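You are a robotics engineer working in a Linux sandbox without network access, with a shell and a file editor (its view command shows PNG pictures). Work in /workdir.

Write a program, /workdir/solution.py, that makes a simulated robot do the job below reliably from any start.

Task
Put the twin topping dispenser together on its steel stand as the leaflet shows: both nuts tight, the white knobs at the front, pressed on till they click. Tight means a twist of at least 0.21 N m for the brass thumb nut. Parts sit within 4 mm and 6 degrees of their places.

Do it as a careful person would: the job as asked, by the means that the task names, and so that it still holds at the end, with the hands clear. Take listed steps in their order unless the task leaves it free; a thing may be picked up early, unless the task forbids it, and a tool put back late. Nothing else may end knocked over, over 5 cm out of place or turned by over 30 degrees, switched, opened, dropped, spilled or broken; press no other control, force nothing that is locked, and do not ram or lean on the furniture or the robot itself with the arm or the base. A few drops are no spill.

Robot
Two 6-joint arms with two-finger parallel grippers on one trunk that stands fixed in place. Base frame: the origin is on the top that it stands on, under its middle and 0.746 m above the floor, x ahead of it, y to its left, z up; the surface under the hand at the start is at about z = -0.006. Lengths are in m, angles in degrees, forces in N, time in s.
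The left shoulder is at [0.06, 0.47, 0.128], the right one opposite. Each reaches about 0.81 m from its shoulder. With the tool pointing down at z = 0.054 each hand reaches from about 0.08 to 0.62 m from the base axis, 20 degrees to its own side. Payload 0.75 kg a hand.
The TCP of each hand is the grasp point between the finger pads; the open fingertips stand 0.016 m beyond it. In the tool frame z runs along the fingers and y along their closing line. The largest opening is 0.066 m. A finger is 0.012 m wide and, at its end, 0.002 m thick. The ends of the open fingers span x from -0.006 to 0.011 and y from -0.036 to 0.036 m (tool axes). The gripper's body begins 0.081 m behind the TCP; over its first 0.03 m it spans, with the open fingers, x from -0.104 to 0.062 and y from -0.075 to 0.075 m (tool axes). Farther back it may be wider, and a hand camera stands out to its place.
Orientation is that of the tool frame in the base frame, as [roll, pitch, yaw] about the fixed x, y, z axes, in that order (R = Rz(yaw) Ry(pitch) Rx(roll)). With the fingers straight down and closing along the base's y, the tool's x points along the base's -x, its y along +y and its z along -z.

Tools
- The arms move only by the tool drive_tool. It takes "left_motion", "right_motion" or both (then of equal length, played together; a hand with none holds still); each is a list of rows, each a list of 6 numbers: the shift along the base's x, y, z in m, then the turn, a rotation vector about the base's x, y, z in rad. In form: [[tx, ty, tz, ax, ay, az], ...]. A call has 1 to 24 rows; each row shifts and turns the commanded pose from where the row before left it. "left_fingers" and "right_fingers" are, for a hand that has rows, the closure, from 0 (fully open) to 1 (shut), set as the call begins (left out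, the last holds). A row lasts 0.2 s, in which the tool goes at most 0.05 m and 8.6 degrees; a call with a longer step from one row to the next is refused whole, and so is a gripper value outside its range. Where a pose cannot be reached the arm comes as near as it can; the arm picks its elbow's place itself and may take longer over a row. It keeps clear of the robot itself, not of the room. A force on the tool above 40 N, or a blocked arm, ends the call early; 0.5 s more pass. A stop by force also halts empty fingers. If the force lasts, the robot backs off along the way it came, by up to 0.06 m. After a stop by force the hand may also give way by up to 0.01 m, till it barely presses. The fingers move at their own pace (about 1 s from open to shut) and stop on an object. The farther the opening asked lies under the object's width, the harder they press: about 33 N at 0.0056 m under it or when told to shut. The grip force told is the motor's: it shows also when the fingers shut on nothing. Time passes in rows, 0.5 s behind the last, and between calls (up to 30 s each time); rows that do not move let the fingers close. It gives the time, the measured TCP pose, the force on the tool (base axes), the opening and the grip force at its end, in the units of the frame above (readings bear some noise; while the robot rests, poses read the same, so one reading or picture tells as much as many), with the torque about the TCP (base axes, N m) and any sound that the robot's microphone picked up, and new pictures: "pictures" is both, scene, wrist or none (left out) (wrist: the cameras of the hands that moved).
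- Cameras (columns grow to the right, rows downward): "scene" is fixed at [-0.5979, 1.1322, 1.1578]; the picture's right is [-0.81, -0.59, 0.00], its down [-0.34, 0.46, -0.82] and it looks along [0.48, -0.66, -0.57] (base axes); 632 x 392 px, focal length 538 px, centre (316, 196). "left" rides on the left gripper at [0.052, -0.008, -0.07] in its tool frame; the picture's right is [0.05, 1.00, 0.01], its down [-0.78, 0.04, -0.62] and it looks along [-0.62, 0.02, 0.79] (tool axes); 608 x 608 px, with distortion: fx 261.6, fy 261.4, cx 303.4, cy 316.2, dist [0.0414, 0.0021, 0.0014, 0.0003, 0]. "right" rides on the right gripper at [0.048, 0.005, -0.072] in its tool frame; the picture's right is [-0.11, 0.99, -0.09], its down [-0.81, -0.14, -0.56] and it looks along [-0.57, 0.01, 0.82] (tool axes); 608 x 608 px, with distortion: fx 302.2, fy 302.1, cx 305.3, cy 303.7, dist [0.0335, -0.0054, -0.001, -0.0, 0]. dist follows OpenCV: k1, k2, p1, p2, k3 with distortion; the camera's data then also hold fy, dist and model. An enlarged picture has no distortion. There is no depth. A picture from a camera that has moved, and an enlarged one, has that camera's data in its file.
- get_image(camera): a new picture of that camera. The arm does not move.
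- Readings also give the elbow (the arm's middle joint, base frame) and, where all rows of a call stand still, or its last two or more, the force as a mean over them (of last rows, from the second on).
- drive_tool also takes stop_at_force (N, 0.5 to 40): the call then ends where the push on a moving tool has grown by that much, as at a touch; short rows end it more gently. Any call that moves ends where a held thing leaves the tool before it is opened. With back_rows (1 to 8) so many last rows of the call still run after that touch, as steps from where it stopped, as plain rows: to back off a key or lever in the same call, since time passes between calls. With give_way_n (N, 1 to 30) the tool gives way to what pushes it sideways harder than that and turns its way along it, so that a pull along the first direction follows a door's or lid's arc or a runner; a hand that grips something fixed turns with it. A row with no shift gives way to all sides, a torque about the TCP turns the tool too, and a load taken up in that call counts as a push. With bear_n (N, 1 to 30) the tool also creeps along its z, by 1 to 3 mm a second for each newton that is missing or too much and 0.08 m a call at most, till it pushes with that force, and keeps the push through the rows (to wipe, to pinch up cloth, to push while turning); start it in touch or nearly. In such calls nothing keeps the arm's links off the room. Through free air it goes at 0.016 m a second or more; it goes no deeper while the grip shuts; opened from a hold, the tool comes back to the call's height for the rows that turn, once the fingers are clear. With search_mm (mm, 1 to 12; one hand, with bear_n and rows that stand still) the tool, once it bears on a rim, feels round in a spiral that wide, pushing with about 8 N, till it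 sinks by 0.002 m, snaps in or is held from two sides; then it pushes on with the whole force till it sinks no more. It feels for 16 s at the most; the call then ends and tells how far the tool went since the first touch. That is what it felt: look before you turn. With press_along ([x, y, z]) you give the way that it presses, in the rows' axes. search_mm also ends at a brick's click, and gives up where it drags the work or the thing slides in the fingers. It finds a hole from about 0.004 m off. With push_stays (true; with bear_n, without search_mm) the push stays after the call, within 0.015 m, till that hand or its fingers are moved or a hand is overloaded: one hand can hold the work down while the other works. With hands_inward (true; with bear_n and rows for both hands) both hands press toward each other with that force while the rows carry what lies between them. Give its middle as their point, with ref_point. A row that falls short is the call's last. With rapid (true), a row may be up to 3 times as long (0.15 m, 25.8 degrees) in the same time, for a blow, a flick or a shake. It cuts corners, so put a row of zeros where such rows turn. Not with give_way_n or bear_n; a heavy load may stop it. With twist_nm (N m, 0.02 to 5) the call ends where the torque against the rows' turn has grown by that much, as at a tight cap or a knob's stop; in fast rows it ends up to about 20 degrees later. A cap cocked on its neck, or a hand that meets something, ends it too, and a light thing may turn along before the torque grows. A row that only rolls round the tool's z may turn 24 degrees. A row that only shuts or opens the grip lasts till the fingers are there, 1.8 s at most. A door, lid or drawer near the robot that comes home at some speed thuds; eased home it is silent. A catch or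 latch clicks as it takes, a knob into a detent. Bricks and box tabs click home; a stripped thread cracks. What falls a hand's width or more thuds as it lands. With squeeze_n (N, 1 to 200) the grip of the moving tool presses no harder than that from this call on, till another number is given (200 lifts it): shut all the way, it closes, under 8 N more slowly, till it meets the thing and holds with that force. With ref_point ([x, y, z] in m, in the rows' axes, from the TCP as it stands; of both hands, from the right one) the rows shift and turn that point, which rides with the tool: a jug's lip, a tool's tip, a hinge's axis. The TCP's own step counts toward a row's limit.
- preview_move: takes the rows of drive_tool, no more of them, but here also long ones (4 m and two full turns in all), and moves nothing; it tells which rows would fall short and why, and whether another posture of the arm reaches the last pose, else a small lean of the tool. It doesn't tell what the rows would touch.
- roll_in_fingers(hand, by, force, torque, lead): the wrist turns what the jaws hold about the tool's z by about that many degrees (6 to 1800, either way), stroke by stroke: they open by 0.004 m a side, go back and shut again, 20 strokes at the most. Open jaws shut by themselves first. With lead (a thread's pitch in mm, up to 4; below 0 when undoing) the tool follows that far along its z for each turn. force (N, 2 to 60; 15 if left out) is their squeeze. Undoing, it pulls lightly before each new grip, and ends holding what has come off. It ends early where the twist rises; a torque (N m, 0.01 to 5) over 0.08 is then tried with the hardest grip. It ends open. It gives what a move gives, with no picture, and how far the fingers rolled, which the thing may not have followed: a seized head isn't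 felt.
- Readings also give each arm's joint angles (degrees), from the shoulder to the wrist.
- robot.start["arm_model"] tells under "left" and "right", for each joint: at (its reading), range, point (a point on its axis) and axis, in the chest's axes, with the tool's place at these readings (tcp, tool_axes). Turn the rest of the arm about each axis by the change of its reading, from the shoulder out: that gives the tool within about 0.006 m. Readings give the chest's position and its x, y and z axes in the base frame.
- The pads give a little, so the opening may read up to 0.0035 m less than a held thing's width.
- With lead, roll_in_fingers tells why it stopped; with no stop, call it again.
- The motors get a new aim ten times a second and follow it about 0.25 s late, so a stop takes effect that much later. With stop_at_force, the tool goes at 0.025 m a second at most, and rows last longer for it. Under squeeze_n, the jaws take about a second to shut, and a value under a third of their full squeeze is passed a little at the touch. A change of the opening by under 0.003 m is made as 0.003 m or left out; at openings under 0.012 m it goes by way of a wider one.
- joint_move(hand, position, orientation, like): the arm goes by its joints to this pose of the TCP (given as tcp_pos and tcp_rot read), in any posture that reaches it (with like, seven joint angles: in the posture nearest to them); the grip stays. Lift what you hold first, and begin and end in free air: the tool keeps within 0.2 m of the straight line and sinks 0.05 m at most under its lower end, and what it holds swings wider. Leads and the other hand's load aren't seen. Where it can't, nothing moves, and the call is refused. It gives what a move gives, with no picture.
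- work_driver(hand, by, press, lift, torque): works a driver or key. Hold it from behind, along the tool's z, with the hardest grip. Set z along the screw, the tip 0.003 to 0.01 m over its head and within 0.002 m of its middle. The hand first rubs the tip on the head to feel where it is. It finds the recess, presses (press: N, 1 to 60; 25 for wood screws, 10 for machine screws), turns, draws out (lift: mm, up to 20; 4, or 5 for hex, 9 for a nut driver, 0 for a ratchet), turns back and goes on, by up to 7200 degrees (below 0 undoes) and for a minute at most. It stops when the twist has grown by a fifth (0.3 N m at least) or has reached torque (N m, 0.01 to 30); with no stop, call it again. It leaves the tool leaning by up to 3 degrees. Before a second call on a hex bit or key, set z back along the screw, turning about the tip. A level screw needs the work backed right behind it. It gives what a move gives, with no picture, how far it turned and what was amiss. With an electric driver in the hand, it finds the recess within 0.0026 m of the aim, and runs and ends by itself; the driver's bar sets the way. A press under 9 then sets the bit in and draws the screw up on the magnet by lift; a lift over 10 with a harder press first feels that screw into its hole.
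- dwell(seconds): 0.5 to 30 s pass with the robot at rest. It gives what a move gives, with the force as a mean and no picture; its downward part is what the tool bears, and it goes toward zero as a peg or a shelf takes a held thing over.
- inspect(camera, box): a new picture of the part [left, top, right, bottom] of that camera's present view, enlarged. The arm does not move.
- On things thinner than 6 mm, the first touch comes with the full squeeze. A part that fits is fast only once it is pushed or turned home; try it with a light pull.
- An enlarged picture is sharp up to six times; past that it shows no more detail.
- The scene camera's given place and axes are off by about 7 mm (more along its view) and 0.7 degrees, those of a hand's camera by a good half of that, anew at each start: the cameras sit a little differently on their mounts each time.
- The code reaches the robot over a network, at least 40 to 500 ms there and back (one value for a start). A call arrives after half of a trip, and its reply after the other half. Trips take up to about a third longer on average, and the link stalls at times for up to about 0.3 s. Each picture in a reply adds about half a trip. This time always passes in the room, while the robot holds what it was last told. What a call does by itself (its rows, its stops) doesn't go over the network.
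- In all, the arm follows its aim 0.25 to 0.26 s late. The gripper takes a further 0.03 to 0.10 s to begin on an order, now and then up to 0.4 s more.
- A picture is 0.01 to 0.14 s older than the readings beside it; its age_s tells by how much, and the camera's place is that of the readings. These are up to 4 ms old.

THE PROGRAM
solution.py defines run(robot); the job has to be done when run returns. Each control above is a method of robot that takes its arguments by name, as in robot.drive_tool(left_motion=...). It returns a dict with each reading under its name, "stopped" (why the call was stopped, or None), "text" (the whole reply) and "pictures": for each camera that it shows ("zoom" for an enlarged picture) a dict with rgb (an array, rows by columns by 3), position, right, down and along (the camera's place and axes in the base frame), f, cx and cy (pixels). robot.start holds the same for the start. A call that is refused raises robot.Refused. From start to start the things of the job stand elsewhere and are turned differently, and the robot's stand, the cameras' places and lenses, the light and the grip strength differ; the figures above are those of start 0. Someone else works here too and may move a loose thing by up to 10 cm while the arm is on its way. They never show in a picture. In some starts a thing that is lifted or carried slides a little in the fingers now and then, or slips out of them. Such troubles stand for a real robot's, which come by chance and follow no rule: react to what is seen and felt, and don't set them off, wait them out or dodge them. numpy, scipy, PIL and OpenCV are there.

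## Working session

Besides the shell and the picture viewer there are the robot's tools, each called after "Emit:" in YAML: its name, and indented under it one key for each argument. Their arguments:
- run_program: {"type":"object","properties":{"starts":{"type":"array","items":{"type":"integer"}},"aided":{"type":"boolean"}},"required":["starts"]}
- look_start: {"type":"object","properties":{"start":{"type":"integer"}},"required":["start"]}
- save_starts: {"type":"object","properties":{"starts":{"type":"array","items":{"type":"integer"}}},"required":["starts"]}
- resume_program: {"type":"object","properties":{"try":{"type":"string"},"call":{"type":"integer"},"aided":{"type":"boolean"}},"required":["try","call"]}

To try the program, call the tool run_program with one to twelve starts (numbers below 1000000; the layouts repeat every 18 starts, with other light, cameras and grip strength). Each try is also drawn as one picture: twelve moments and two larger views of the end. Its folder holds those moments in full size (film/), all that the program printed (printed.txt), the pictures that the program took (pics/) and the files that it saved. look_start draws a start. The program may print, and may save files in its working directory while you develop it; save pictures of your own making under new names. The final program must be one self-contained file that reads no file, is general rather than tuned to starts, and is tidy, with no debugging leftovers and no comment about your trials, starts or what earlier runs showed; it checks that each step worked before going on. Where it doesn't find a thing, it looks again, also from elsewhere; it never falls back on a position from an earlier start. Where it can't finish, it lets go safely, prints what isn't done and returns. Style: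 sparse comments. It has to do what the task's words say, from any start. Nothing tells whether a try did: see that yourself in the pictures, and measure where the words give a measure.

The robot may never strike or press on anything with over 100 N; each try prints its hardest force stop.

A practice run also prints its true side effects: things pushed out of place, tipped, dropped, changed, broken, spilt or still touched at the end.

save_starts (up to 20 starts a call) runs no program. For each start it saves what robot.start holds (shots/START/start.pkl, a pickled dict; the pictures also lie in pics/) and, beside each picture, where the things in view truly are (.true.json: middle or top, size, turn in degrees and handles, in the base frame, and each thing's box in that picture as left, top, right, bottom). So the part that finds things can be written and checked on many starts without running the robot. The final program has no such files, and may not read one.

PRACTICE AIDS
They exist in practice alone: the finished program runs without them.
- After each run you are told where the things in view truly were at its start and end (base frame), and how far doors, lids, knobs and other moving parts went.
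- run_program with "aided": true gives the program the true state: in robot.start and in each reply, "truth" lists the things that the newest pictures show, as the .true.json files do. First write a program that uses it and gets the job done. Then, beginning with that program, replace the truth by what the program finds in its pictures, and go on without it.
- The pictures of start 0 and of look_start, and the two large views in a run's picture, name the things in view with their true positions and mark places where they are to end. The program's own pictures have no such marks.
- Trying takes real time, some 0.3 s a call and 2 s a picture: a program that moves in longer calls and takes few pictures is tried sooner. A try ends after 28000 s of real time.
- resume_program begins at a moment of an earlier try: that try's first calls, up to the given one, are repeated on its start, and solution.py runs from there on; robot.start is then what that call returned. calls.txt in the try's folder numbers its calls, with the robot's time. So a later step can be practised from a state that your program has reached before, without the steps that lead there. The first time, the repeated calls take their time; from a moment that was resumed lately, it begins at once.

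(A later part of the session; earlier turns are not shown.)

```bash
cd /workdir && cat src/70_job.py
```

```text
# ---------------------------------------------------------------- the job

# hand poses of the first look round: x, y to the arm's own side, z, then inward turn, pitch and roll in degrees
SURVEY = [(0.31, 0.48, 0.22, -10, -25, 10), (0.39, 0.44, 0.2, 40, 5, 0), (0.32, 0.41, 0.28, 90, -25, -10),
          (0.23, 0.38, 0.28, 130, -25, -5), (0.4, 0.18, 0.28, 140, -20, -15), (0.34, 0.11, 0.2, 75, 25, 0),
          (0.33, 0.29, 0.28, 50, -15, -20), (0.25, 0.15, 0.2, 30, 0, 10), (0.39, 0.14, 0.28, -50, -20, 15),
          (0.17, 0.21, 0.28, -10, -15, 5), (0.19, 0.2, 0.28, 20, -20, 10)]
SEARCHED = [(0.15, 0.25), (0.45, 0.35), (0.2, 0), (0.5, 0), (0.15, -0.25), (0.4, -0.35)]
# what each part sits on, its place in that one's frame and how deep it goes in, in mm
SEATS = {"dish": ("stand", (0, 0, 12.1), 4.5),
         "bridge": ("stand", (0, 0, POST_TOP), STUD_TOP - POST_TOP),
         "nut": ("stand", (0, POST_Y, POST_TOP + 8), 12),
         "chute": ("bridge", (0, WINDOW_Y, -16), 24),
         "wheel": ("chute", (0, 0, 52.5), 22),
         "hopper": ("chute", (0, 0, 44), 10),
         "knob": ("wheel", (-44, 0, 0), 15),
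         "lid": ("hopper", (0, 0, 117), 8)}
# how a part may have slid and turned between the fingers
SLIDES = [shift(x * MM, 0, z * MM) @ turn(y=angle * DEG) for angle in (0, -14, 14, -30, 30)
          for x, z in ((0, 0), (0, 7), (-7, 3), (7, 3))]
UNSEEN = 0.33
FASTENED = ("nut", "knob")
SEATED = np.array([0.4 * MM, 0.4 * MM, 0.2 * MM, 0.1 * DEG, 0.1 * DEG, 0.4 * DEG])
STANDING = np.array([MM, MM, 0.05 * MM, 0.01 * DEG, 0.01 * DEG, 0.5 * DEG])
THREAD = 8.5 * MM
STROKE = 158 * DEG
TIGHT = 0.35
FULL_SQUEEZE = 200
# how far the waist may be aimed ahead for a lasting push; a harder one is cut short by the robot
STEADY_LEAD = 7 * DEG


class Job(Rig):
    def __init__(self, robot):
        super().__init__(robot)
        self.stand, self.lenses, self.built, self.last_seen, self.faults = None, {}, {}, {}, []

    def survey(self):
        for arm in sorted(self.arms, key=lambda a: -abs(a.tool[1, 3])):
            self.park(arm)
        views = []
        for pose in SURVEY:
            self.drive({arm: [arm.posture(*pose)] for arm in self.arms}, opening=OPENING)
            views += [self.view(arm) for arm in self.arms]
        self.lenses = {view.arm: view for view in views}
        self.table, agreeing = calibrate(views, self.arms)
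        colours = top_colours(views, self.table)
        self.scale = rough_scale(self.table, colours, views)
        for kind, count in COUNTS.items():
            self.bodies += find(kind, count, self.scale, self.table, colours, views, self.bodies, self.fixtures)
            if kind == "bridge":
                self.refine_scale(views)
                self.bodies += find_leaflet(self.table, colours, views, self.bodies[0])
        self.stand = self.built["stand", 0] = self.bodies[0]
        self.rests = [(Shape([box(*b.shape.high / MM + 18)]), b.pose) for b in self.bodies if b.kind in ("bridge", "knob")]
        self.knob_rest = find_rest(self.loose("knob"), self.table, views, self.bodies)
        log(self.scale, self.table, agreeing, [(b.kind, round(b.agreement, 2)) for b in self.bodies])

    def refine_scale(self, views):
        for _ in range(4):
            self.scale = round(self.scale * growth(self.bodies, views, self.bodies), 4)
            for body in self.bodies:
                body.shape = shape_of(body.kind, self.scale)
                fit({body: LYING}, best_views(body, views, self.bodies, 9), self.bodies, 1.5 * MM, 0.5 * MM)

    def look_around(self, point):
        """Views of the table around a point, from several sides."""
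        views = []
        for arm in sorted(self.arms, key=lambda a: norm(a.shoulder - point)):
            options = list(sights(self, arm, point, 0.36, (45, 60, 75)))
            chosen = []
            for _ in range(min(len(options), 4 - len(views))):
                chosen.append(max(options, key=lambda o: o[0][2] * np.prod([norm(o[0] - c[0]) for c in chosen])))
                self.park(self.other(arm))
                self.travel(arm, chosen[-1][1], opening=OPENING)
                views.append(self.view(arm))
        return views

    def search(self, kind):
        """Looks for a missing part where it was last, then all over the table."""
        last = self.last_seen.get(kind, (0.3, 0))
        for place in [last] + sorted(SEARCHED, key=lambda place: norm(np.subtract(place, last))):
            views = self.look_around(np.r_[place, self.table])
            found = views and find(kind, 1, self.scale, self.table, top_colours(views, self.table), views, self.bodies, self.fixtures)
            log("search", len(views), [(b.pose[:3, 3], b.agreement) for b in found])
            show("search", views, found)
            if found:
                self.bodies += found
                return
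        raise Failed(f"a {kind} is nowhere to be seen")

    def faces_as_thought(self, knob):
        """Looks at one end of a loose knob and corrects which way round it is taken to lie."""
        point, axis = knob.pose[:3, 3], knob.pose[:3, 0]
        blockers = self.fixtures + [(b.shape, b.placed) for b in self.bodies if b is not knob]
        options = [(abs(sight @ axis) - norm(arm.shoulder - point) / 2, arm, q) for arm in self.arms for distance in (0.25, 0.34)
                   for sight, q in sights(self, arm, point, distance, (35, 45, 55, 65))
                   if not hidden(point + distance * sight, point[None], blockers)[0]]
        if not options:
            return True
        _, arm, q = max(options, key=lambda option: option[0])
        self.park(self.other(arm))
        self.travel(arm, q, opening=OPENING)
        view = self.close_view(arm, self.lenses[arm], point, 0.07)
        self.confirm(knob, view)
        if bored_end(knob, view) > 0:
            return True
        knob.pose = knob.pose @ turn(z=np.pi)
        return False

    def confirm(self, body, view):
        before = body.pose
        fit({body: LYING}, [view], self.bodies)
        log("look", between(before, body.pose), agreement(body, [view], self.bodies))
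        show("look", [view], [body])
        if agreement(body, [view], self.bodies) < min(0.4, 0.75 * body.agreement):
            raise Lost(body, "has been moved")

    def loose(self, kind):
        return [b for b in self.bodies if b.kind == kind and b not in self.built.values()]

    def support(self, kind, side):
        below = SEATS[kind][0]
        return self.built[below, 0 if below in ("stand", "bridge") else side]

    def seat(self, kind, side):
        place = np.array(SEATS[kind][1]) * [1, side, 1]
        return self.support(kind, side).placed @ shift(*place * MM * self.scale)

    def way_out(self, kind):
        """The direction in which a part leaves its seat."""
        return -self.stand.pose[:3, 0] if kind == "knob" else UP

    def plan(self, body, side):
        seats = [self.seat(body.kind, side) @ T for T in same_poses(body.kind)]
        return transfers(self, body, seats, shift(*self.way_out(body.kind) * (SEATS[body.kind][2] * MM * self.scale + 0.022)))

    def close_on(self, body, arm, grip):
        """Goes in on a body from just before it and grips it."""
        self.move(arm, body.placed @ grip.backed(0.006), opening=grip.opening(12 * MM))
        self.reach(arm, body.placed @ grip.backed(0.006), 3 * MM)
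        self.move(arm, shift(z=MM) @ body.placed @ grip.pose, 0.2)
        self.reach(arm, body.placed @ grip.pose)
        self.set_fingers(arm, 0, squeeze_n=FULL_SQUEEZE)
        log("width", arm.width, grip.width, between(body.placed @ grip.pose, arm.tool))
        if abs(arm.width - grip.width) > 4 * MM:
            self.back_off(arm, grip, 12 * MM)
            return False
        return True

    def back_off(self, arm, grip, play=7 * MM):
        self.set_fingers(arm, grip.opening(play))
        self.move(arm, arm.tool @ shift(z=-grip.depth - 0.025))

    def look_at_held(self, arm):
        body, view = arm.held, self.view(arm)
        before = body.placed
        fit({body: ADRIFT / 2}, [view], self.bodies, 3 * MM, 0.4 * MM)
        log("held", between(before, body.placed), agreement(body, [view], self.bodies))
        show("held", [view], [body])
        if arm.width < 4 * MM and agreement(body, [view], self.bodies) < 0.2:
            raise Lost(arm.let_go(), "is not in the fingers")

    def pick(self, body, arm, grip):
        self.park(self.other(arm))
        self.travel(arm, arm.readings(body.pose @ grip.backed(0.03)), opening=OPENING)
        self.confirm(body, self.view(arm))
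        self.setbacks.append(body.pose @ grip.pose)
        if not self.close_on(body, arm, grip):
            raise Lost(body, "was not gripped")
        self.setbacks.pop()
        freed = levered(self, body)
        arm.take(body, grip)
        if freed is not None:
            self.lever_out(arm, freed)
        else:
            self.move(arm, shift(z=0.035) @ arm.tool if body.placed[2, 3] > 0.07 else lifted(arm.tool), 0.3)
        self.look_at_held(arm)

    def lever_out(self, arm, freed):
        """Levers a knob out from between the rails, and makes sure that its rest stays behind."""
        start, rest = arm.tool, self.knob_rest
        self.move(arm, freed @ inv(arm.held.pose), 0.2, touching=True)
        self.move(arm, shift(z=0.03) @ arm.tool, 0.15)
        self.move(arm, shift(z=0.045) @ start, 0.3)
        views = [self.view(arm)]
        left, taken = (best_fitting([Body("rest", rest.shape, T @ rest.pose @ turn(z=angle * DEG)) for angle in range(-9, 10, 3)],
                                    views, self.bodies, 0.012) for T in (np.eye(4), arm.tool @ inv(start)))
        log("rest", left.agreement, taken.agreement, between(rest.pose, left.pose))
        show("rest", views, [left, taken])
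        if taken.agreement > max(left.agreement, UNSEEN):
            self.move(arm, start, 0.1, touching=True)
            arm.let_go()
            self.back_off(arm, arm.grip)
            raise Failed("a knob sticks in its rest")
        for knob in self.loose("knob"):
            if not knob.holder and apart(knob.pose, rest.pose)[0] < 0.055 and left.agreement > UNSEEN:
                knob.pose = left.pose @ inv(rest.pose) @ knob.pose
        rest.pose = left.pose if left.agreement > UNSEEN else rest.pose

    def put_down(self, arm, pose):
        body = arm.held
        self.travel(arm, arm.readings(lifted(pose @ arm.grip.pose)))
        self.look_at_held(arm)
        self.move(arm, shift(z=8 * MM) @ pose @ inv(body.pose), 0.2)
        self.move(arm, shift(z=-MM) @ pose @ inv(body.pose), 0.08, touching=True)
        arm.let_go()
        body.pose = shift(*(body.pose - pose)[:2, 3]) @ pose
        self.back_off(arm, arm.grip)

    def free_hands(self):
        """Draws both hands back from the work and lays aside what they hold."""
        for arm in sorted(self.arms, key=lambda a: bool(a.held)):
            close = self.clearance(arm, arm.q) < 0.01
            if close and not arm.held:
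                self.set_fingers(arm, arm.width + 0.01)
                self.move(arm, arm.tool @ shift(z=-0.045), 0.2, touching=True)
            if close and arm.held:
                away = self.way_out(arm.held.kind) if arm.tool[2, 3] > 0.1 else UP
                self.move(arm, shift(*0.04 * away) @ arm.tool, 0.1, touching=True)
            if arm.held:
                self.park(self.other(arm))
                self.put_down(arm, resting_pose(self, arm))

    def built_spreads(self):
        return {b: SEATED if b.holder else STANDING for b in self.built.values()}

    def measure(self, arm, support, spots, radius, stations):
        """Finds how the thing in an arm's hand stands to the dispenser, with the other arm looking on."""
        body, watcher, views = arm.held, self.other(arm), []
        for q in stations:
            if np.abs(q - watcher.q).max() > 3 * DEG:
                self.travel(watcher, q, opening=OPENING)
            views += [self.close_view(watcher, self.lenses[watcher], spot, radius) for spot in spots]
        views.append(self.view(arm))
        before = body.placed, support.placed
        if refit(body, [slid @ body.pose for slid in SLIDES], views, self.bodies) < UNSEEN:
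            show("unseen", views, [body, support])
            raise Failed(f"a {body.kind} has shifted in the fingers")
        fit({**self.built_spreads(), body: ADRIFT}, views, self.bodies, 1.5 * MM, 0.25 * MM, steady=False)
        log("measure", between(before[0], body.placed), between(before[1], support.placed), [round(agreement(b, [v], self.bodies), 2) for b in (body, support) for v in views])
        show("measure", views, [body, support])

    def lower_in(self, body, side, arm, pose):
        """Lines a part up over its seat and lets it down; a nut only as far as the thread."""
        kind, support = body.kind, self.support(body.kind, side)
        short = THREAD * self.scale * (kind == "nut")
        entry = SEATS[kind][2] * MM * self.scale - short
        seat = inv(support.placed) @ shift(z=short) @ pose
        self.travel(arm, arm.readings(shift(z=short + entry + 0.022) @ pose @ inv(body.pose)))
        self.move(arm, shift(z=short + entry + 0.012) @ pose @ inv(body.pose))
        ends = {"dish": (-0.07, 0.07), "bridge": (-0.11, 0.11)}.get(kind, (0,))
        spots = apply(support.placed @ seat, [(0, y, 0) for y in ends]) + UP * entry
        stations = viewpoints(self, self.other(arm), [body, support], spots, 0.065)
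        corners = np.array(rectangle(*np.minimum(body.shape.high[:2], [0.025, 0.125]), 0))
        radius, reached = norm(corners[0, :2]), entry - 1.5 * MM
        for attempt in range(12):
            self.measure(arm, support, spots, 0.05 if kind == "nut" else 0.07, stations[-1:] if attempt % 4 else stations)
            heights = (apply(body.placed, corners) - apply(support.placed @ seat, corners))[:, 2]
            log("at", between(support.placed @ seat, body.placed), heights.min() / MM, heights.max() / MM)
            home = heights.mean() < (1.8 if short else 1.2) * MM and heights.max() < 2.6 * MM
            if home or reached < heights.max() < min(0.58 * entry, 6 * MM):
                return
            goal = support.placed @ seat @ inv(body.pose)
            if heights.max() < reached:
                reached, height = heights.max() - MM, max(heights.mean() - 10 * MM, -1.5 * MM)
                self.move(arm, shift(z=height) @ goal, 0.06, touching=True)
                self.wiggle(arm, body.placed[:3, 3], 0.8 * MM)
                continue
            reached = entry - 1.5 * MM
            if attempt:
                self.move(arm, shift(z=entry + 10 * MM - heights.min()) @ arm.tool, 0.15, touching=True)
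            for z in (6.5, 3.5):
                self.move(arm, shift(z=entry + z * MM) @ goal, 0.1)
            self.trim(arm, shift(z=entry + 3 * MM) @ goal, body.pose[:3, 3], radius)
            self.dip(arm, shift(z=entry - 5 * MM) @ goal, body.pose[:3, 3], radius)
            if not short:
                self.wiggle(arm, body.placed[:3, 3], 1.6 * MM)
        raise Failed(f"a {kind} does not go into its seat")

    def centre_on_stud(self, arm, side):
        goal = shift(*self.seat("nut", side)[:3, 3] + UP * (FINGERTIP + 5.5 * MM)) @ turn(z=heading(arm.tool @ DOWN)) @ DOWN
        self.reach(arm, goal, 2 * MM)

    def screw_on(self, nut, side, arm):
        """Runs a nut down its stud, stroke by stroke, till it has twice withstood the full twist."""
        width, opening, resisted, withstood = arm.width, arm.width + 0.016, None, 0
        arm.let_go()
        self.set_fingers(arm, opening)
        for stroke in range(24):
            self.centre_on_stud(arm, side)
            firm = bool(resisted)
            if firm:
                resisted = self.spin(arm, 75 * DEG, 3 * DEG, 0, twist_nm=TIGHT, squeeze_n=FULL_SQUEEZE)
            else:
                resisted = self.spin(arm, STROKE - arm.q[5], 15 * DEG, 0, twist_nm=0.12, squeeze_n=11)
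            log("stroke", stroke, bool(firm), between(self.seat("nut", side), arm.tool)[:3], arm.q[5] / DEG, arm.width)
            if arm.width < width / 2:
                raise Lost(nut, "fell off its stud")
            withstood = withstood + 1 if firm and "torque" in str(resisted) else 0
            if withstood == 2:
                nut.pose = self.seat("nut", side)
                return
            self.spin(arm, -(60 * DEG if resisted else STROKE) - arm.q[5], 22 * DEG, opening)
        raise Failed("a nut does not get tight")

    def slide_on(self, knob, side, arm, pose):
        """Lines a knob up with its shaft and works it on, with a light hand, up to its catch."""
        wheel, entry = self.support("knob", side), SEATS["knob"][2] * MM * self.scale
        seat = inv(wheel.placed) @ pose
        self.travel(arm, arm.readings(pose @ shift(-entry - 0.022) @ inv(knob.pose)))
        self.move(arm, pose @ shift(-entry - 0.01) @ inv(knob.pose))
        spots = [apply(wheel.placed, (wheel.shape.low[0], 0, 0))]
        stations = viewpoints(self, self.other(arm), [knob, wheel], spots, 0.04)
        for _ in range(3):
            self.measure(arm, wheel, spots, 0.06, stations)
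            home = wheel.placed @ seat
            self.settle(arm, home @ shift(-entry - 4 * MM) @ inv(knob.pose), 1.5 * MM)
            for gap in (entry + MM, entry - 4 * MM):
                point = knob.placed[:3, 3]
                self.drive({arm: [arm.q + arm.steering(point) @ (apply(home, (-gap, 0, 0)) - point)]}, 0.06, touching=True)
            for push in (1.5, 1.5, 2, 2, 3, 3):
                self.work_along(arm, knob.placed[:3, 3], home, push)
                log("slide", push, apply(inv(home), knob.placed[:3, 3]))
                if apply(inv(home), knob.placed[:3, 3])[0] > -1.5 * MM:
                    self.work_along(arm, knob.placed[:3, 3], home, 2)
                    break
            self.measure(arm, wheel, spots, 0.06, stations[-1:])
            log("on", apply(inv(wheel.holder.placed), knob.placed[:3, 3]) / self.scale)
            if apply(inv(wheel.holder.placed), knob.placed[:3, 3])[0] > (SEATS["knob"][1][0] - 2.5) * MM * self.scale:
                return
            self.move(arm, home @ shift(-entry - 0.01) @ inv(knob.pose), 0.1, touching=True)
        raise Failed("a knob does not go onto its shaft")

    def hold_down(self, helper, side, pushed):
        """Takes hold of a hopper, if one can be reached clear of the other arm. Tells the grip."""
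        for hopper in (self.built["hopper", side], self.built["hopper", -side]):
            if grip := steadying_grip(self, helper, hopper, pushed):
                self.travel(helper, helper.readings(hopper.placed @ grip.backed(0.03)), opening=OPENING)
                return grip if self.close_on(hopper, helper, grip) else None

    def press_home(self, knob, side, arm, helped):
        """Presses a knob ever harder, rocking it so that it cannot bind, till it clicks or the stand gives way."""
        helper, clicks, inward, point = self.other(arm), self.clicks, -self.way_out("knob"), knob.placed[:3, 3]
        loads = {arm: arm.give(point) @ (inward - 0.25 * UP)}
        grip = helped and self.hold_down(helper, side, arm.q + 24 * loads[arm])
        if grip:
            loads[helper] = helper.give(helper.tool[:3, 3]) @ -UP
        pivot = shift(*point) @ turn(z=heading(self.stand.pose))
        rocking = [arm.readings(pivot @ turn(y=w.real) @ turn(z=w.imag) @ inv(pivot) @ arm.tool) - arm.q for w in spiral(3.5 * DEG, 2)]
        at_ease, steady = {a: a.at_ease for a in loads}, STEADY_LEAD / abs(loads[arm][0])
        for push in (9, 11, 13, 14.5, 16, 17.5, 19, 21, 23, 25, 27):
            aims = {a: at_ease[a] + min(push, steady) * loads[a] for a in loads}
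            rows = {a: a.rows_to(aims[a], 5) for a in loads}
            shove = np.clip(push - steady, 0, 10) * loads[arm] * [1, 0, 0, 0, 0, 0]
            rows[arm] += [arm.rows_to(aims[arm] + extra, 1)[0] for extra in rocking + [shove] * 3]
            self.play(rows)
            advance = (knob.placed[:3, 3] - point) @ inward
            log("push", push, steady, list(arm.force), apply(inv(self.built["chute", side].placed), knob.placed[:3, 3]) / self.scale)
            if self.clicks > clicks or advance > 0.012:
                break
        at_ease[arm] += arm.steering(point) @ inward * max(advance - 5 * MM, 0)
        self.play({a: a.rows_to(at_ease[a], 8) for a in loads})
        if grip:
            self.back_off(helper, grip, 12 * MM)

    def click_on(self, knob, side, arm, pose):
        """Presses a knob onto its shaft: with one hand first, then with the other holding the dispenser down."""
        seat, clicks = inv(self.stand.pose) @ pose, self.clicks
        for helped in (False, True, True):
            self.slide_on(knob, side, arm, self.stand.pose @ seat)
            if self.clicks == clicks:
                self.press_home(knob, side, arm, helped)
            if self.clicks > clicks:
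                return
            self.move(arm, shift(*0.035 * self.way_out("knob")) @ arm.tool, 0.1, touching=True)
            self.locate_stand([self.view(a) for a in self.arms])
        raise Failed("a knob does not click")

    def locate_stand(self, views):
        """Finds the stand again, as it may have been pushed."""
        stand = self.stand
        trials = [Body("stand", stand.shape, stand.pose @ turn(z=angle * DEG)) for angle in range(-9, 10)]
        others = [b for b in self.bodies if b is not stand]
        found = best_fitting(trials, views, others, 0.03)
        log("stand", between(stand.pose, found.pose), found.agreement, agreement(stand, views, others))
        if found.agreement > max(SURE, agreement(stand, views, others) + 0.1):
            stand.pose = found.pose
        show("stand", views, [stand])
        self.level_built()

    def level_built(self):
        """What is built lies flat, and within the play of its seats, once no hand bears on it."""
        for (kind, side), body in self.built.items():
            if body.holder and kind != "knob":
                seat, play = inv(body.holder.placed) @ self.seat(kind, side), np.array([1 + (kind == "wheel"), 1, 1]) * MM
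                roll = np.arctan2(body.pose[2, 1], body.pose[2, 2]) * (kind == "wheel")
                body.pose = (seat @ shift(*np.clip((body.pose - seat)[:3, 3], -play, play))
                             @ turn(z=np.clip(heading(body.pose), -DEG, DEG)) @ turn(x=roll))

    def check(self, kind, side, arm):
        """Looks whether a part sits in its seat. If not, it counts as loose again, unless it is fastened."""
        body, watcher = self.built[kind, side], self.other(arm)
        views = [self.close_view(watcher, self.lenses[watcher], body.placed[:3, 3], max(0.07, body.shape.radius)), self.view(arm)]
        released = body.pose
        self.level_built()
        seat = inv(body.holder.placed) @ self.seat(kind, side)
        rolls = range(0, 60, 12) if kind == "wheel" else [0]
        seen = refit(body, [seat @ turn(x=roll * DEG) for roll in rolls] + [released], views, self.bodies, 0.6)
        fit({**self.built_spreads(), body: ADRIFT}, views, self.bodies, 1.5 * MM, 0.25 * MM, steady=False)
        miss, axis = between(seat, body.pose), body.pose[:3, 0]
        askew = np.arccos(axis[0]) if kind == "wheel" else norm(miss[3:])
        log("seated", miss, seen, agreement(body, views, self.bodies))
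        show("seated", views, [body, body.holder])
        if kind in FASTENED:
            if seen > UNSEEN and norm(miss[:3]) > 5 * MM:
                self.faults.append(f"a {kind} is fast but {norm(miss[:3]) / MM:.0f} mm off its place")
            body.pose = seat
        elif seen < UNSEEN or norm(miss[:3]) > 3.5 * MM or miss[2] > 2 * MM or askew > 4.5 * DEG:
            self.built.pop((kind, side)).hand_to(None)
            raise Lost(body, "is not in its seat") if seen < UNSEEN else Failed(f"a {kind} does not sit right")
        self.level_built()

    def open_sides(self, kind):
        return [side for side in ((0,) if COUNTS[kind] == 1 else (1, -1)) if (kind, side) not in self.built]

    def imagined(self, body, side):
        """The job as it will stand with this part in its seat."""
        ahead, seated = copy.copy(self), Body(body.kind, body.shape, self.seat(body.kind, side))
        ahead.built = {**self.built, (body.kind, side): seated}
        ahead.bodies = [seated if b is body else b for b in self.bodies]
        return ahead

    def choose(self, kind):
        """The part of a kind to be moved next, the side that it is for, and the transfers that take it there."""
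        options = []
        for body, side in itertools.product(self.loose(kind), self.open_sides(kind)):
            chain, cost = self.plan(body, side)
            ahead = self.imagined(body, side)
            twin = sum(ahead.plan(*pair)[1] for pair in zip(ahead.loose(kind), ahead.open_sides(kind)) if chain)
            farther_first = -apart(chain[-1].pose, shift(*chain[-1].arm.shoulder))[0] if chain else 0
            options.append((cost + min(twin, 1000) + 3 * farther_first, body, side, chain))
        return min(options, key=lambda option: option[0])[1:]

    def stranded(self):
        """The first loose part that no hand could bring to its seat when its turn comes."""
        ahead = self
        for kind in SEATS:
            while ahead.open_sides(kind):
                body, side, chain = ahead.choose(kind)
                if not chain:
                    return body
                ahead = ahead.imagined(body, side)

    def way_to_the_open(self, body, crowded):
        places = [pose for pose in interim_poses(self, body) if pose[0, 3] < 0.42 and apart(pose, crowded.pose)[0] > 0.15]
        return transfers(self, body, places, shift(z=0.04))[0] if places else []

    def make_room(self, body):
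        """Moves a part that is hard to get at into the open, or else one that is in its way."""
        others = sorted((b for kind in SEATS for b in self.loose(kind)), key=lambda b: apart(b.pose, body.pose)[0] - b.shape.high[2])
        for mover in [body] + [b for b in others if b is not body][:3]:
            for arm, grip, pose in self.way_to_the_open(mover, body):
                log("== room", body.kind, mover.kind, arm.side, pose[:3, 3])
                self.pick(mover, arm, grip)
                return self.put_down(arm, pose)
        raise Failed(f"no hand can get at a {body.kind}")

    def install(self, kind):
        """Puts a part of this kind in its seat, or else one transfer nearer to it."""
        body, side, chain = self.choose(kind)
        if not chain:
            raise Failed(f"no hand can bring a {kind} to its seat")
        (arm, grip, pose), *later = chain
        log("==", kind, side, arm.side, len(later), "lean", np.arccos(-grip.pose[2, 2]) / DEG, grip.width, (arm.readings(pose @ grip.pose) / DEG).round().tolist())
        if kind == "knob" and not self.faces_as_thought(body):
            return
        self.pick(body, arm, grip)
        self.setbacks.append(pose @ grip.pose)
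        if later:
            self.put_down(arm, pose)
        else:
            self.put_in(body, side, arm, pose)
        self.setbacks.pop()

    def put_in(self, body, side, arm, pose):
        kind = body.kind
        if kind == "knob":
            self.click_on(body, side, arm, pose)
        else:
            self.lower_in(body, side, arm, pose)
        if kind == "nut":
            self.screw_on(body, side, arm)
        else:
            arm.let_go()
        self.back_off(arm, arm.grip)
        body.pose = min((body.pose @ T for T in same_poses(kind) if kind != "wheel"),
                        key=lambda T: apart(T, self.seat(kind, side))[1], default=body.pose)
        body.hand_to(self.support(kind, side))
        self.built[kind, side] = body
        if kind in FASTENED:
            self.locate_stand([self.view(a) for a in self.arms])
        self.check(kind, side, arm)
        if kind == "knob":
            self.check("hopper", side, arm)

    def prepare(self):
        """Sees to it that the hands are empty and that every part is known and within reach."""
        self.free_hands()
        for kind in SEATS:
            while len(self.loose(kind)) < len(self.open_sides(kind)):
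                checkpoint()
                self.search(kind)
        for _ in range(4):
            if not (body := self.stranded()):
                break
            self.make_room(body)

    def assemble(self):
        tries, prepared = collections.Counter(), False
        while kinds := [kind for kind in SEATS if self.open_sides(kind)]:
            checkpoint()
            tries[kinds[0]] += 1
            if tries[kinds[0]] > 3 + 3 * COUNTS[kinds[0]]:
                raise Failed(f"too many tries with a {kinds[0]}")
            try:
                if not prepared:
                    self.prepare()
                self.install(kinds[0])
                prepared = True
            except Failed as trouble:
                log("FAILED", trouble)
                prepared = False
                if isinstance(trouble, Lost):
                    self.bodies.remove(trouble.body)
                    self.last_seen[trouble.body.kind] = trouble.body.pose[:2, 3]
        for arm in self.arms:
            self.park(arm)


def run(robot):
    job = Job(robot)
    job.survey()
    job.assemble()
```

```bash
cd /workdir && cat src/60_motion.py
```

```text
# ---------------------------------------------------------------- moving the arms

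OPENING = 0.066
FINGERTIP = 0.016
PARKED = (0.32, 0.44, 0.27, 10)
TRAVEL_FLOOR = 0.125
# ways out of a pose: up, back toward the shoulder, and round it
DETOURS = [(0.04, 0, 0), (0.09, 0, 0), (0.16, 0, 0), (0.24, 0.03, 0), (0.03, 0.08, 0), (0.1, 0.15, 0)]
ROWS_PER_CALL = 24
STILL = [0.0] * 6
ROW_LIMIT = np.array([0.045, 7.5 * DEG])
FRICTION_LAG = np.array([0.11, 0.5, 0.3, 0.03, 0.06, 0.03]) * DEG
STIFFNESS = np.array([65, 400, 340, 117, 110, 16])
GRAVITY_LAG = np.array([0, -0.58, -0.24, 0, -0.33, 0]) * DEG


class Arm(Chain):
    """One arm's present state."""

    def __init__(self, side, start):
        super().__init__(side, start)
        self.held, self.grip, self.held_width = None, None, 0.0
        self.rising = np.zeros(6, bool)
        self.read(start)
        self.reset_aim()

    def read(self, reply):
        self.q = self.inverse(read_pose(reply, self.side))
        self.width = reply[self.side + "_gripper_width"]
        self.force = np.array(reply[self.side + "_force"])

    def kept_out(self, q, width):
        zone = KEEP_OUT, shift(*self.shoulder[:2])
        return any(gap_between(piece, zone, MM) < 0 for piece in hand_bodies(self.forward(q), width))

    @property
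    def tool(self):
        return self.actual(self.q)

    placed = tool

    def pose_in(self, view):
        return view.tools[self]

    def take(self, body, grip):
        body.hand_to(self)
        self.held, self.grip, self.held_width = body, grip, self.width

    def let_go(self):
        body, self.held = self.held, None
        body.hand_to(None)
        return body

    def posture(self, x, y, z, inward, pitch=0, roll=0):
        """Joint angles for a hand pose on this arm's own side, with angles in degrees."""
        lean = turn(y=-pitch * DEG) @ turn(x=-self.out * roll * DEG)
        return self.inverse(shift(x, self.out * y, z) @ turn(z=-self.out * inward * DEG) @ lean @ DOWN)

    def line(self, goal, start=None):
        """Joint angles along a straight way of the tool."""
        start = self.tool if start is None else start
        count = int(max(np.array(apart(start, goal)) / [0.025, 6 * DEG])) + 1
        return [self.readings(stepped(start, between(start, goal) * (k + 1) / count)) for k in range(count)]

    def paced(self, path, pace):
        """The path cut into steps of one row each, eased at both ends."""
        steps = []
        for a, b in zip([self.q] + list(path), path):
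            speeds = [self.jacobian(q, self.forward(q)[:3, 3]) @ (b - a) for q in np.linspace(a, b, 5)]
            count = int((norm(np.reshape(speeds, (5, 2, 3))) / ROW_LIMIT).max() / pace) + 1
            steps += list(np.linspace(a, b, count + 1)[1:])
        if len(steps) > 2:
            steps = [(self.q * 2 + steps[0]) / 3] + steps[:-1] + [(steps[-2] + 3 * steps[-1]) / 4, steps[-1]]
        return steps + steps[-1:]

    def rows(self, steps):
        """Rows that take the joints through these readings, aiming past each by what the joint lags behind."""
        rows, q, aims = [], self.q, self.inverse(self.aim)
        for step in steps:
            moving = np.abs(step - q) > 1e-6
            self.rising = np.where(moving, step > q, self.rising)
            aims = np.where(moving, step + self.lag, aims)
            row = between(self.aim, self.forward(aims))
            row /= max(1, (norm(row.reshape(2, 3)) / ROW_LIMIT).max() / 1.1)
            rows.append(row.round(7).tolist())
            q, self.aim = step, stepped(self.aim, row)
        return rows

    def rows_to(self, aims, count):
        row = between(self.aim, self.forward(aims)) / count
        self.aim = self.forward(aims)
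        return [row.tolist()] * count

    def give(self, point):
        """How far the joints must be aimed ahead for each newton with which a point is to push."""
        return (self.jacobian(self.q + self.offsets, point)[:3] / STIFFNESS).T

    def steering(self, point):
        """How the joints that run freely, the waist and the wrist, must turn to shift a point."""
        turns = np.zeros((6, 3))
        turns[[0, 3, 4]] = np.linalg.pinv(self.jacobian(self.q + self.offsets, point)[:3, [0, 3, 4]], 0.02)
        return turns

    def correction(self, goal, point, radius):
        """Turns of the shoulder and the wrist that bring a point of the tool frame, and the heading, to the goal's.

        Also tells how far each of them shifts that point, or one at this radius from it.
        """
        here = apply(self.tool, point)
        effect = self.jacobian(self.q + self.offsets, here)[[0, 1, 2, 5]] * np.outer([1, 1, 1, radius], [0, 1, 0, 1, 1, 1])
        miss = np.r_[apply(goal, point) - here, between(self.tool, goal)[5] * radius]
        change = np.linalg.solve(effect.T @ effect + 2e-5 * np.eye(6), effect.T @ miss)
        return change, change * norm(effect.T)

    @property
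    def lag(self):
        return np.where(self.rising, self.lags[1], self.lags[0])

    @property
    def at_ease(self):
        """The aims with which the arm stays where it is and presses on nothing."""
        return self.q + self.lags.mean(0)

    def learn(self, start, goal):
        """Corrects the lags by how far a move through free air fell short. A wide miss is put down to the aim."""
        short = (goal - self.q) * (np.abs(goal - start) > 1e-6)
        if np.abs(short).max() > 0.7 * DEG:
            self.aim = self.forward(self.q + self.lag)
        else:
            self.lags += short * np.where([~self.rising, self.rising], 0.7, [0.4, 0.3, 0.4, 0.6, 0.6, 0.6])

    def reset_aim(self):
        self.lags = GRAVITY_LAG + np.outer([-1, 1], FRICTION_LAG)
        self.aim = self.forward(self.q + self.lag)


def spiral(radius, turns):
    """Points in a plane, as complex numbers, that wind out to a radius and back."""
    share = np.linspace(0, 1, 6 * turns + 1)[1:]
    return radius * np.sin(np.pi * share) ** 0.7 * np.exp(2j * np.pi * turns * share)


def gap_between(first, second, enough):
    """About how far two (shape, pose) pairs are apart, if that is less than enough."""
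    gap = enough
    for (shape, pose), (other, other_pose) in ((first, second), (second, first)):
        T = inv(other_pose) @ pose
        middle = apply(T, shape.middle)
        if norm(middle - np.clip(middle, other.low, other.high)) > shape.radius + enough:
            break
        points = apply(T, shape.sparse)
        outside = norm(points - np.clip(points, other.low, other.high))
        if outside.min() < gap:
            near = outside < gap
            gap = min(gap, np.maximum(other.depth(points[near]), np.where(outside[near] > 0, outside[near], -1)).min())
    return gap


def lazy_shortest(lengths, extra):
    """The shortest way from node 0 to node 1 and its length. What a leg costs extra is asked only when it matters."""
    asked = set()
    while True:
        total, before = dijkstra(lengths, indices=0, return_predecessors=True)
        if total[1] == np.inf:
            return [], np.inf
        way = [1]
        while way[0]:
            way.insert(0, before[way[0]])
        fresh = [leg for leg in zip(way, way[1:]) if leg not in asked]
        if not fresh:
            return way, total[1]
        for leg in fresh:
            asked.add(leg)
            lengths[leg] += extra(*leg)
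            if lengths[leg] == np.inf:
                break


class Rig:
    """The robot and what it knows of the things around it."""

    def __init__(self, robot):
        self.robot, self.reply = robot, robot.start
        self.arms = [Arm(side, robot.start) for side in ("left", "right")]
        self.table, self.scale, self.clicks = 0.0, 1.0, 0
        self.bodies, self.rests, self.setbacks, self.knob_rest = [], [], [], None
        self.fixtures = [(POLE, np.eye(4))] + [(FOOT, shift(*a.shoulder[:2])) for a in self.arms]

    def other(self, arm):
        return self.arms[arm is self.arms[0]]

    def call(self, tool, **arguments):
        self.reply = getattr(self.robot, tool)(**arguments)
        self.clicks += any(word in str(self.reply.get("heard")) for word in ("snap", "click"))
        for arm in self.arms:
            arm.read(self.reply)
            if self.reply["stopped"]:
                arm.reset_aim()
        for arm in self.arms:
            if arm.held and (arm.width < 0.5 * arm.held_width - 2 * MM or "left the tool" in str(self.reply["stopped"])):
                raise Lost(arm.let_go(), "slipped out of the fingers")
        return self.reply

    def play(self, rows, opening=None, **options):
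        """Plays rows for each arm named. Tells why it was stopped, if it was."""
        count = max(map(len, rows.values()))
        for first in range(0, count, ROWS_PER_CALL):
            for arm, own in rows.items():
                options[arm.side + "_motion"] = (own + [STILL] * count)[first:min(count, first + ROWS_PER_CALL)]
                if opening is not None:
                    options[arm.side + "_fingers"] = float(np.clip(1 - opening / OPENING, 0, 1))
            if self.call("drive_tool", **options)["stopped"]:
                break
        return self.reply["stopped"]

    def drive(self, paths, pace=0.8, touching=False, **options):
        starts = {arm: arm.q for arm in paths}
        stopped = self.play({arm: arm.rows(arm.paced(path, pace)) for arm, path in paths.items()}, **options)
        if stopped and not touching:
            raise Failed(f"an arm was stopped on its way: {stopped}")
        for arm, path in paths.items():
            if f"{arm.side} hand out of reach" in self.reply["text"]:
                arm.reset_aim()
            elif not touching:
                arm.learn(starts[arm], path[-1])

    def clearance(self, arm, q, width=None, skip=(), pieces=slice(4), enough=0.03, floor=0.0):
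        """The least gap between an arm, with what it holds, and everything else."""
        moving = robot_bodies(arm, q, arm.width if width is None else width)[pieces]
        if arm.held and arm.held not in skip:
            moving.append((arm.held.shape, arm.actual(q) @ arm.held.pose))
        other = self.other(arm)
        standing = [(b.shape, b.placed) for b in self.bodies if b not in skip and b.holder is not arm] + self.fixtures
        if other not in skip:
            standing += robot_bodies(other, other.q, other.width)
        lowest = min(apply(pose, shape.corners)[:, 2].min() for shape, pose in moving if shape is not LINK)
        gap = min(enough, lowest - self.table - floor)
        for pair in itertools.product(moving, standing):
            if gap > 0:
                gap = gap_between(*pair, gap)
        return gap

    def route(self, arm, goal):
        """A free path of joint angles to the goal: straight if it can be, else over or around things."""
        ends = [(arm.actual(q)[:3, 3], 0.7 * self.clearance(arm, q)) for q in (arm.q, goal)]

        def free(q):
            point = arm.actual(q)[:3, 3]
            needed = caution * min([0.025] + [max(gap, 0) + 0.12 * norm(point - end) for end, gap in ends])
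            floor = (caution == 1) * min([TRAVEL_FLOOR] + [max(1.2 * norm((point - end)[:2]) - 0.02, 0) for end, _ in ends])
            return self.clearance(arm, q, enough=needed + MM, floor=floor) >= needed and not arm.kept_out(q, arm.width - 0.012)

        def barred(*leg):
            a, b = nodes[list(leg)]
            between_ends = np.linspace(a, b, int(np.abs(b - a) @ [30, 30, 25, 12, 12, 7]) + 3)[1:-1]
            return 0 if all(map(free, np.r_[between_ends[2::4], between_ends[::4], between_ends[1::2]])) else np.inf

        def beside(q, height, back, swing):
            T = shift(-back * np.cos(q[0]), -back * np.sin(q[0]), height) @ arm.forward(q)
            return np.clip(arm.inverse(T) + [swing, 0, 0, 0, 0, 0], JOINT_LOW, JOINT_HIGH)

        scattered = np.random.default_rng(0).uniform((0.01, -0.03, -0.45), (0.22, 0.2, 0.45), (40, 3))
        for caution, count in ((1, 0), (0.7, 15), (0.4, 30), (0.2, 40)):
            stops = [arm.posture(*PARKED), arm.posture(0.3, 0.25, 0.33, 40, 25)]
            stops += [beside(q, *detour) for q in (arm.q, goal) for detour in [*DETOURS, *scattered[:count]]]
            nodes = np.array([arm.q, goal, *filter(free, stops)])
            way = lazy_shortest(norm((nodes[:, None] - nodes) * [1, 1, 0.8, 0.3, 0.3, 0.15]) + 0.01, barred)[0]
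            if way:
                return list(nodes[way[1:]])
        raise Failed(f"the {arm.side} arm has no free way")

    def travel(self, arm, goal, **options):
        arm.reset_aim()
        for _ in range(2):
            self.drive({arm: self.route(arm, goal)}, 0.6 if arm.held else 0.8, **options)
            if apart(arm.tool, arm.actual(goal))[0] < 0.02:
                return
        raise Failed(f"the {arm.side} arm does not get where it should")

    def park(self, arm):
        if np.abs(arm.q - arm.posture(*PARKED)).max() > 5 * DEG:
            self.travel(arm, arm.posture(*PARKED))

    def view(self, arm):
        return View(self.robot.get_image(camera=arm.side)["pictures"][arm.side], arm, self.arms, self.reply)

    def close_view(self, arm, lens, point, radius):
        """An enlarged picture of the space around a point. The lens is any full view of that arm's camera."""
        lens = lens.seen_from(arm.tool @ arm.mount)
        pixels = lens.project(point + radius * np.r_[lens.pose[:3, :2].T, -lens.pose[:3, :2].T])
        half = np.clip(np.ptp(pixels, axis=0).max() / 2, 45, 300)
        middle = np.clip(pixels.mean(0), half, lens.size - half)
        box = [int(edge) for edge in np.r_[middle - half, middle + half]]
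        return View(self.robot.inspect(camera=arm.side, box=box)["pictures"]["zoom"], arm, self.arms, self.reply)

    def move(self, arm, goal, pace=0.4, **options):
        return self.drive({arm: arm.line(goal)}, pace, **options)

    def settle(self, arm, goal, tolerance, tries=3):
        """Corrects the whole arm till the hand lies within the tolerance of the goal."""
        points = [(0, 0, FINGERTIP), (0, 0, -0.06)]
        for _ in range(tries):
            if norm(apply(goal, points) - apply(arm.tool, points)).max() > tolerance:
                self.move(arm, goal, 0.2)

    def trim(self, arm, goal, point, radius, across=0.45 * MM, upward=np.inf):
        """Brings a point of the tool frame to the goal's within these tolerances.

        The joints stick and slip, so each is left alone once it is right.
        """
        for left in range(4, -1, -1):
            change, shifts = arm.correction(goal, point, radius)
            off = np.abs(shifts) > np.where(np.arange(6) == 1, upward, across)
            if not off.any() or not left:
                log("trim", 4 - left, shifts[3:], between(goal, arm.tool))
                return
            self.drive({arm: [arm.q + 0.85 * change * off]}, 0.1)

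    def reach(self, arm, goal, upward=1.5 * MM):
        self.settle(arm, goal, 3.5 * MM, 2)
        self.trim(arm, goal, (0, 0, 0.01), 0.02, 0.8 * MM, upward)
        if apart(arm.tool, goal)[0] > 6 * MM:
            raise Failed(f"the {arm.side} hand does not get where it should")

    def dip(self, arm, goal, point, radius):
        """Lowers a point of the tool frame to the goal's, gently and without the elbow, which sticks."""
        self.drive({arm: [arm.q + arm.correction(goal, point, radius)[0]]}, 0.06, touching=True)

    def wiggle(self, arm, point, radius):
        """Leads a point round in a level spiral, out and back, by the wrist alone."""
        effect = arm.jacobian(arm.q + arm.offsets, point)[[0, 1, 5], 3:]
        shifts = np.outer(spiral(radius, 3), [1, 1j, 0]).real
        steps = shifts @ effect @ np.linalg.inv(effect.T @ effect + 1e-3 * np.eye(3))
        self.drive({arm: list(arm.q + np.c_[0 * steps, steps])}, touching=True)

    def work_along(self, arm, point, frame, push):
        """Pushes a point lightly along the x axis of a frame while leading it round that axis."""
        steering, axes = arm.steering(point), frame[:3, :3]
        aims = np.where(steering.any(1), arm.at_ease, arm.inverse(arm.aim))
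        aims += arm.give(point) @ axes[:, 0] * push
        shifts = np.outer(spiral(3 * MM, 2), [0, 1, 1j]).real - apply(inv(frame), point) * [0, 1, 1]
        self.play({arm: [arm.rows_to(aims + steering @ axes @ step, 1)[0] for step in shifts]})

    def spin(self, arm, angle, step, opening, **options):
        """Sets the fingers, then rolls the hand about its axis."""
        count = int(abs(angle) / step) + 1
        row = np.r_[0, 0, 0, arm.aim[:3, 2] * angle / count].tolist()
        arm.aim = arm.aim @ turn(z=angle)
        return self.play({arm: [STILL] * 3 + [row] * count}, opening, **options)

    def set_fingers(self, arm, opening, **options):
        rows = 2 + int(abs(opening - arm.width) / 0.012)
        self.drive({arm: [arm.q] * rows}, opening=opening, **options)
```

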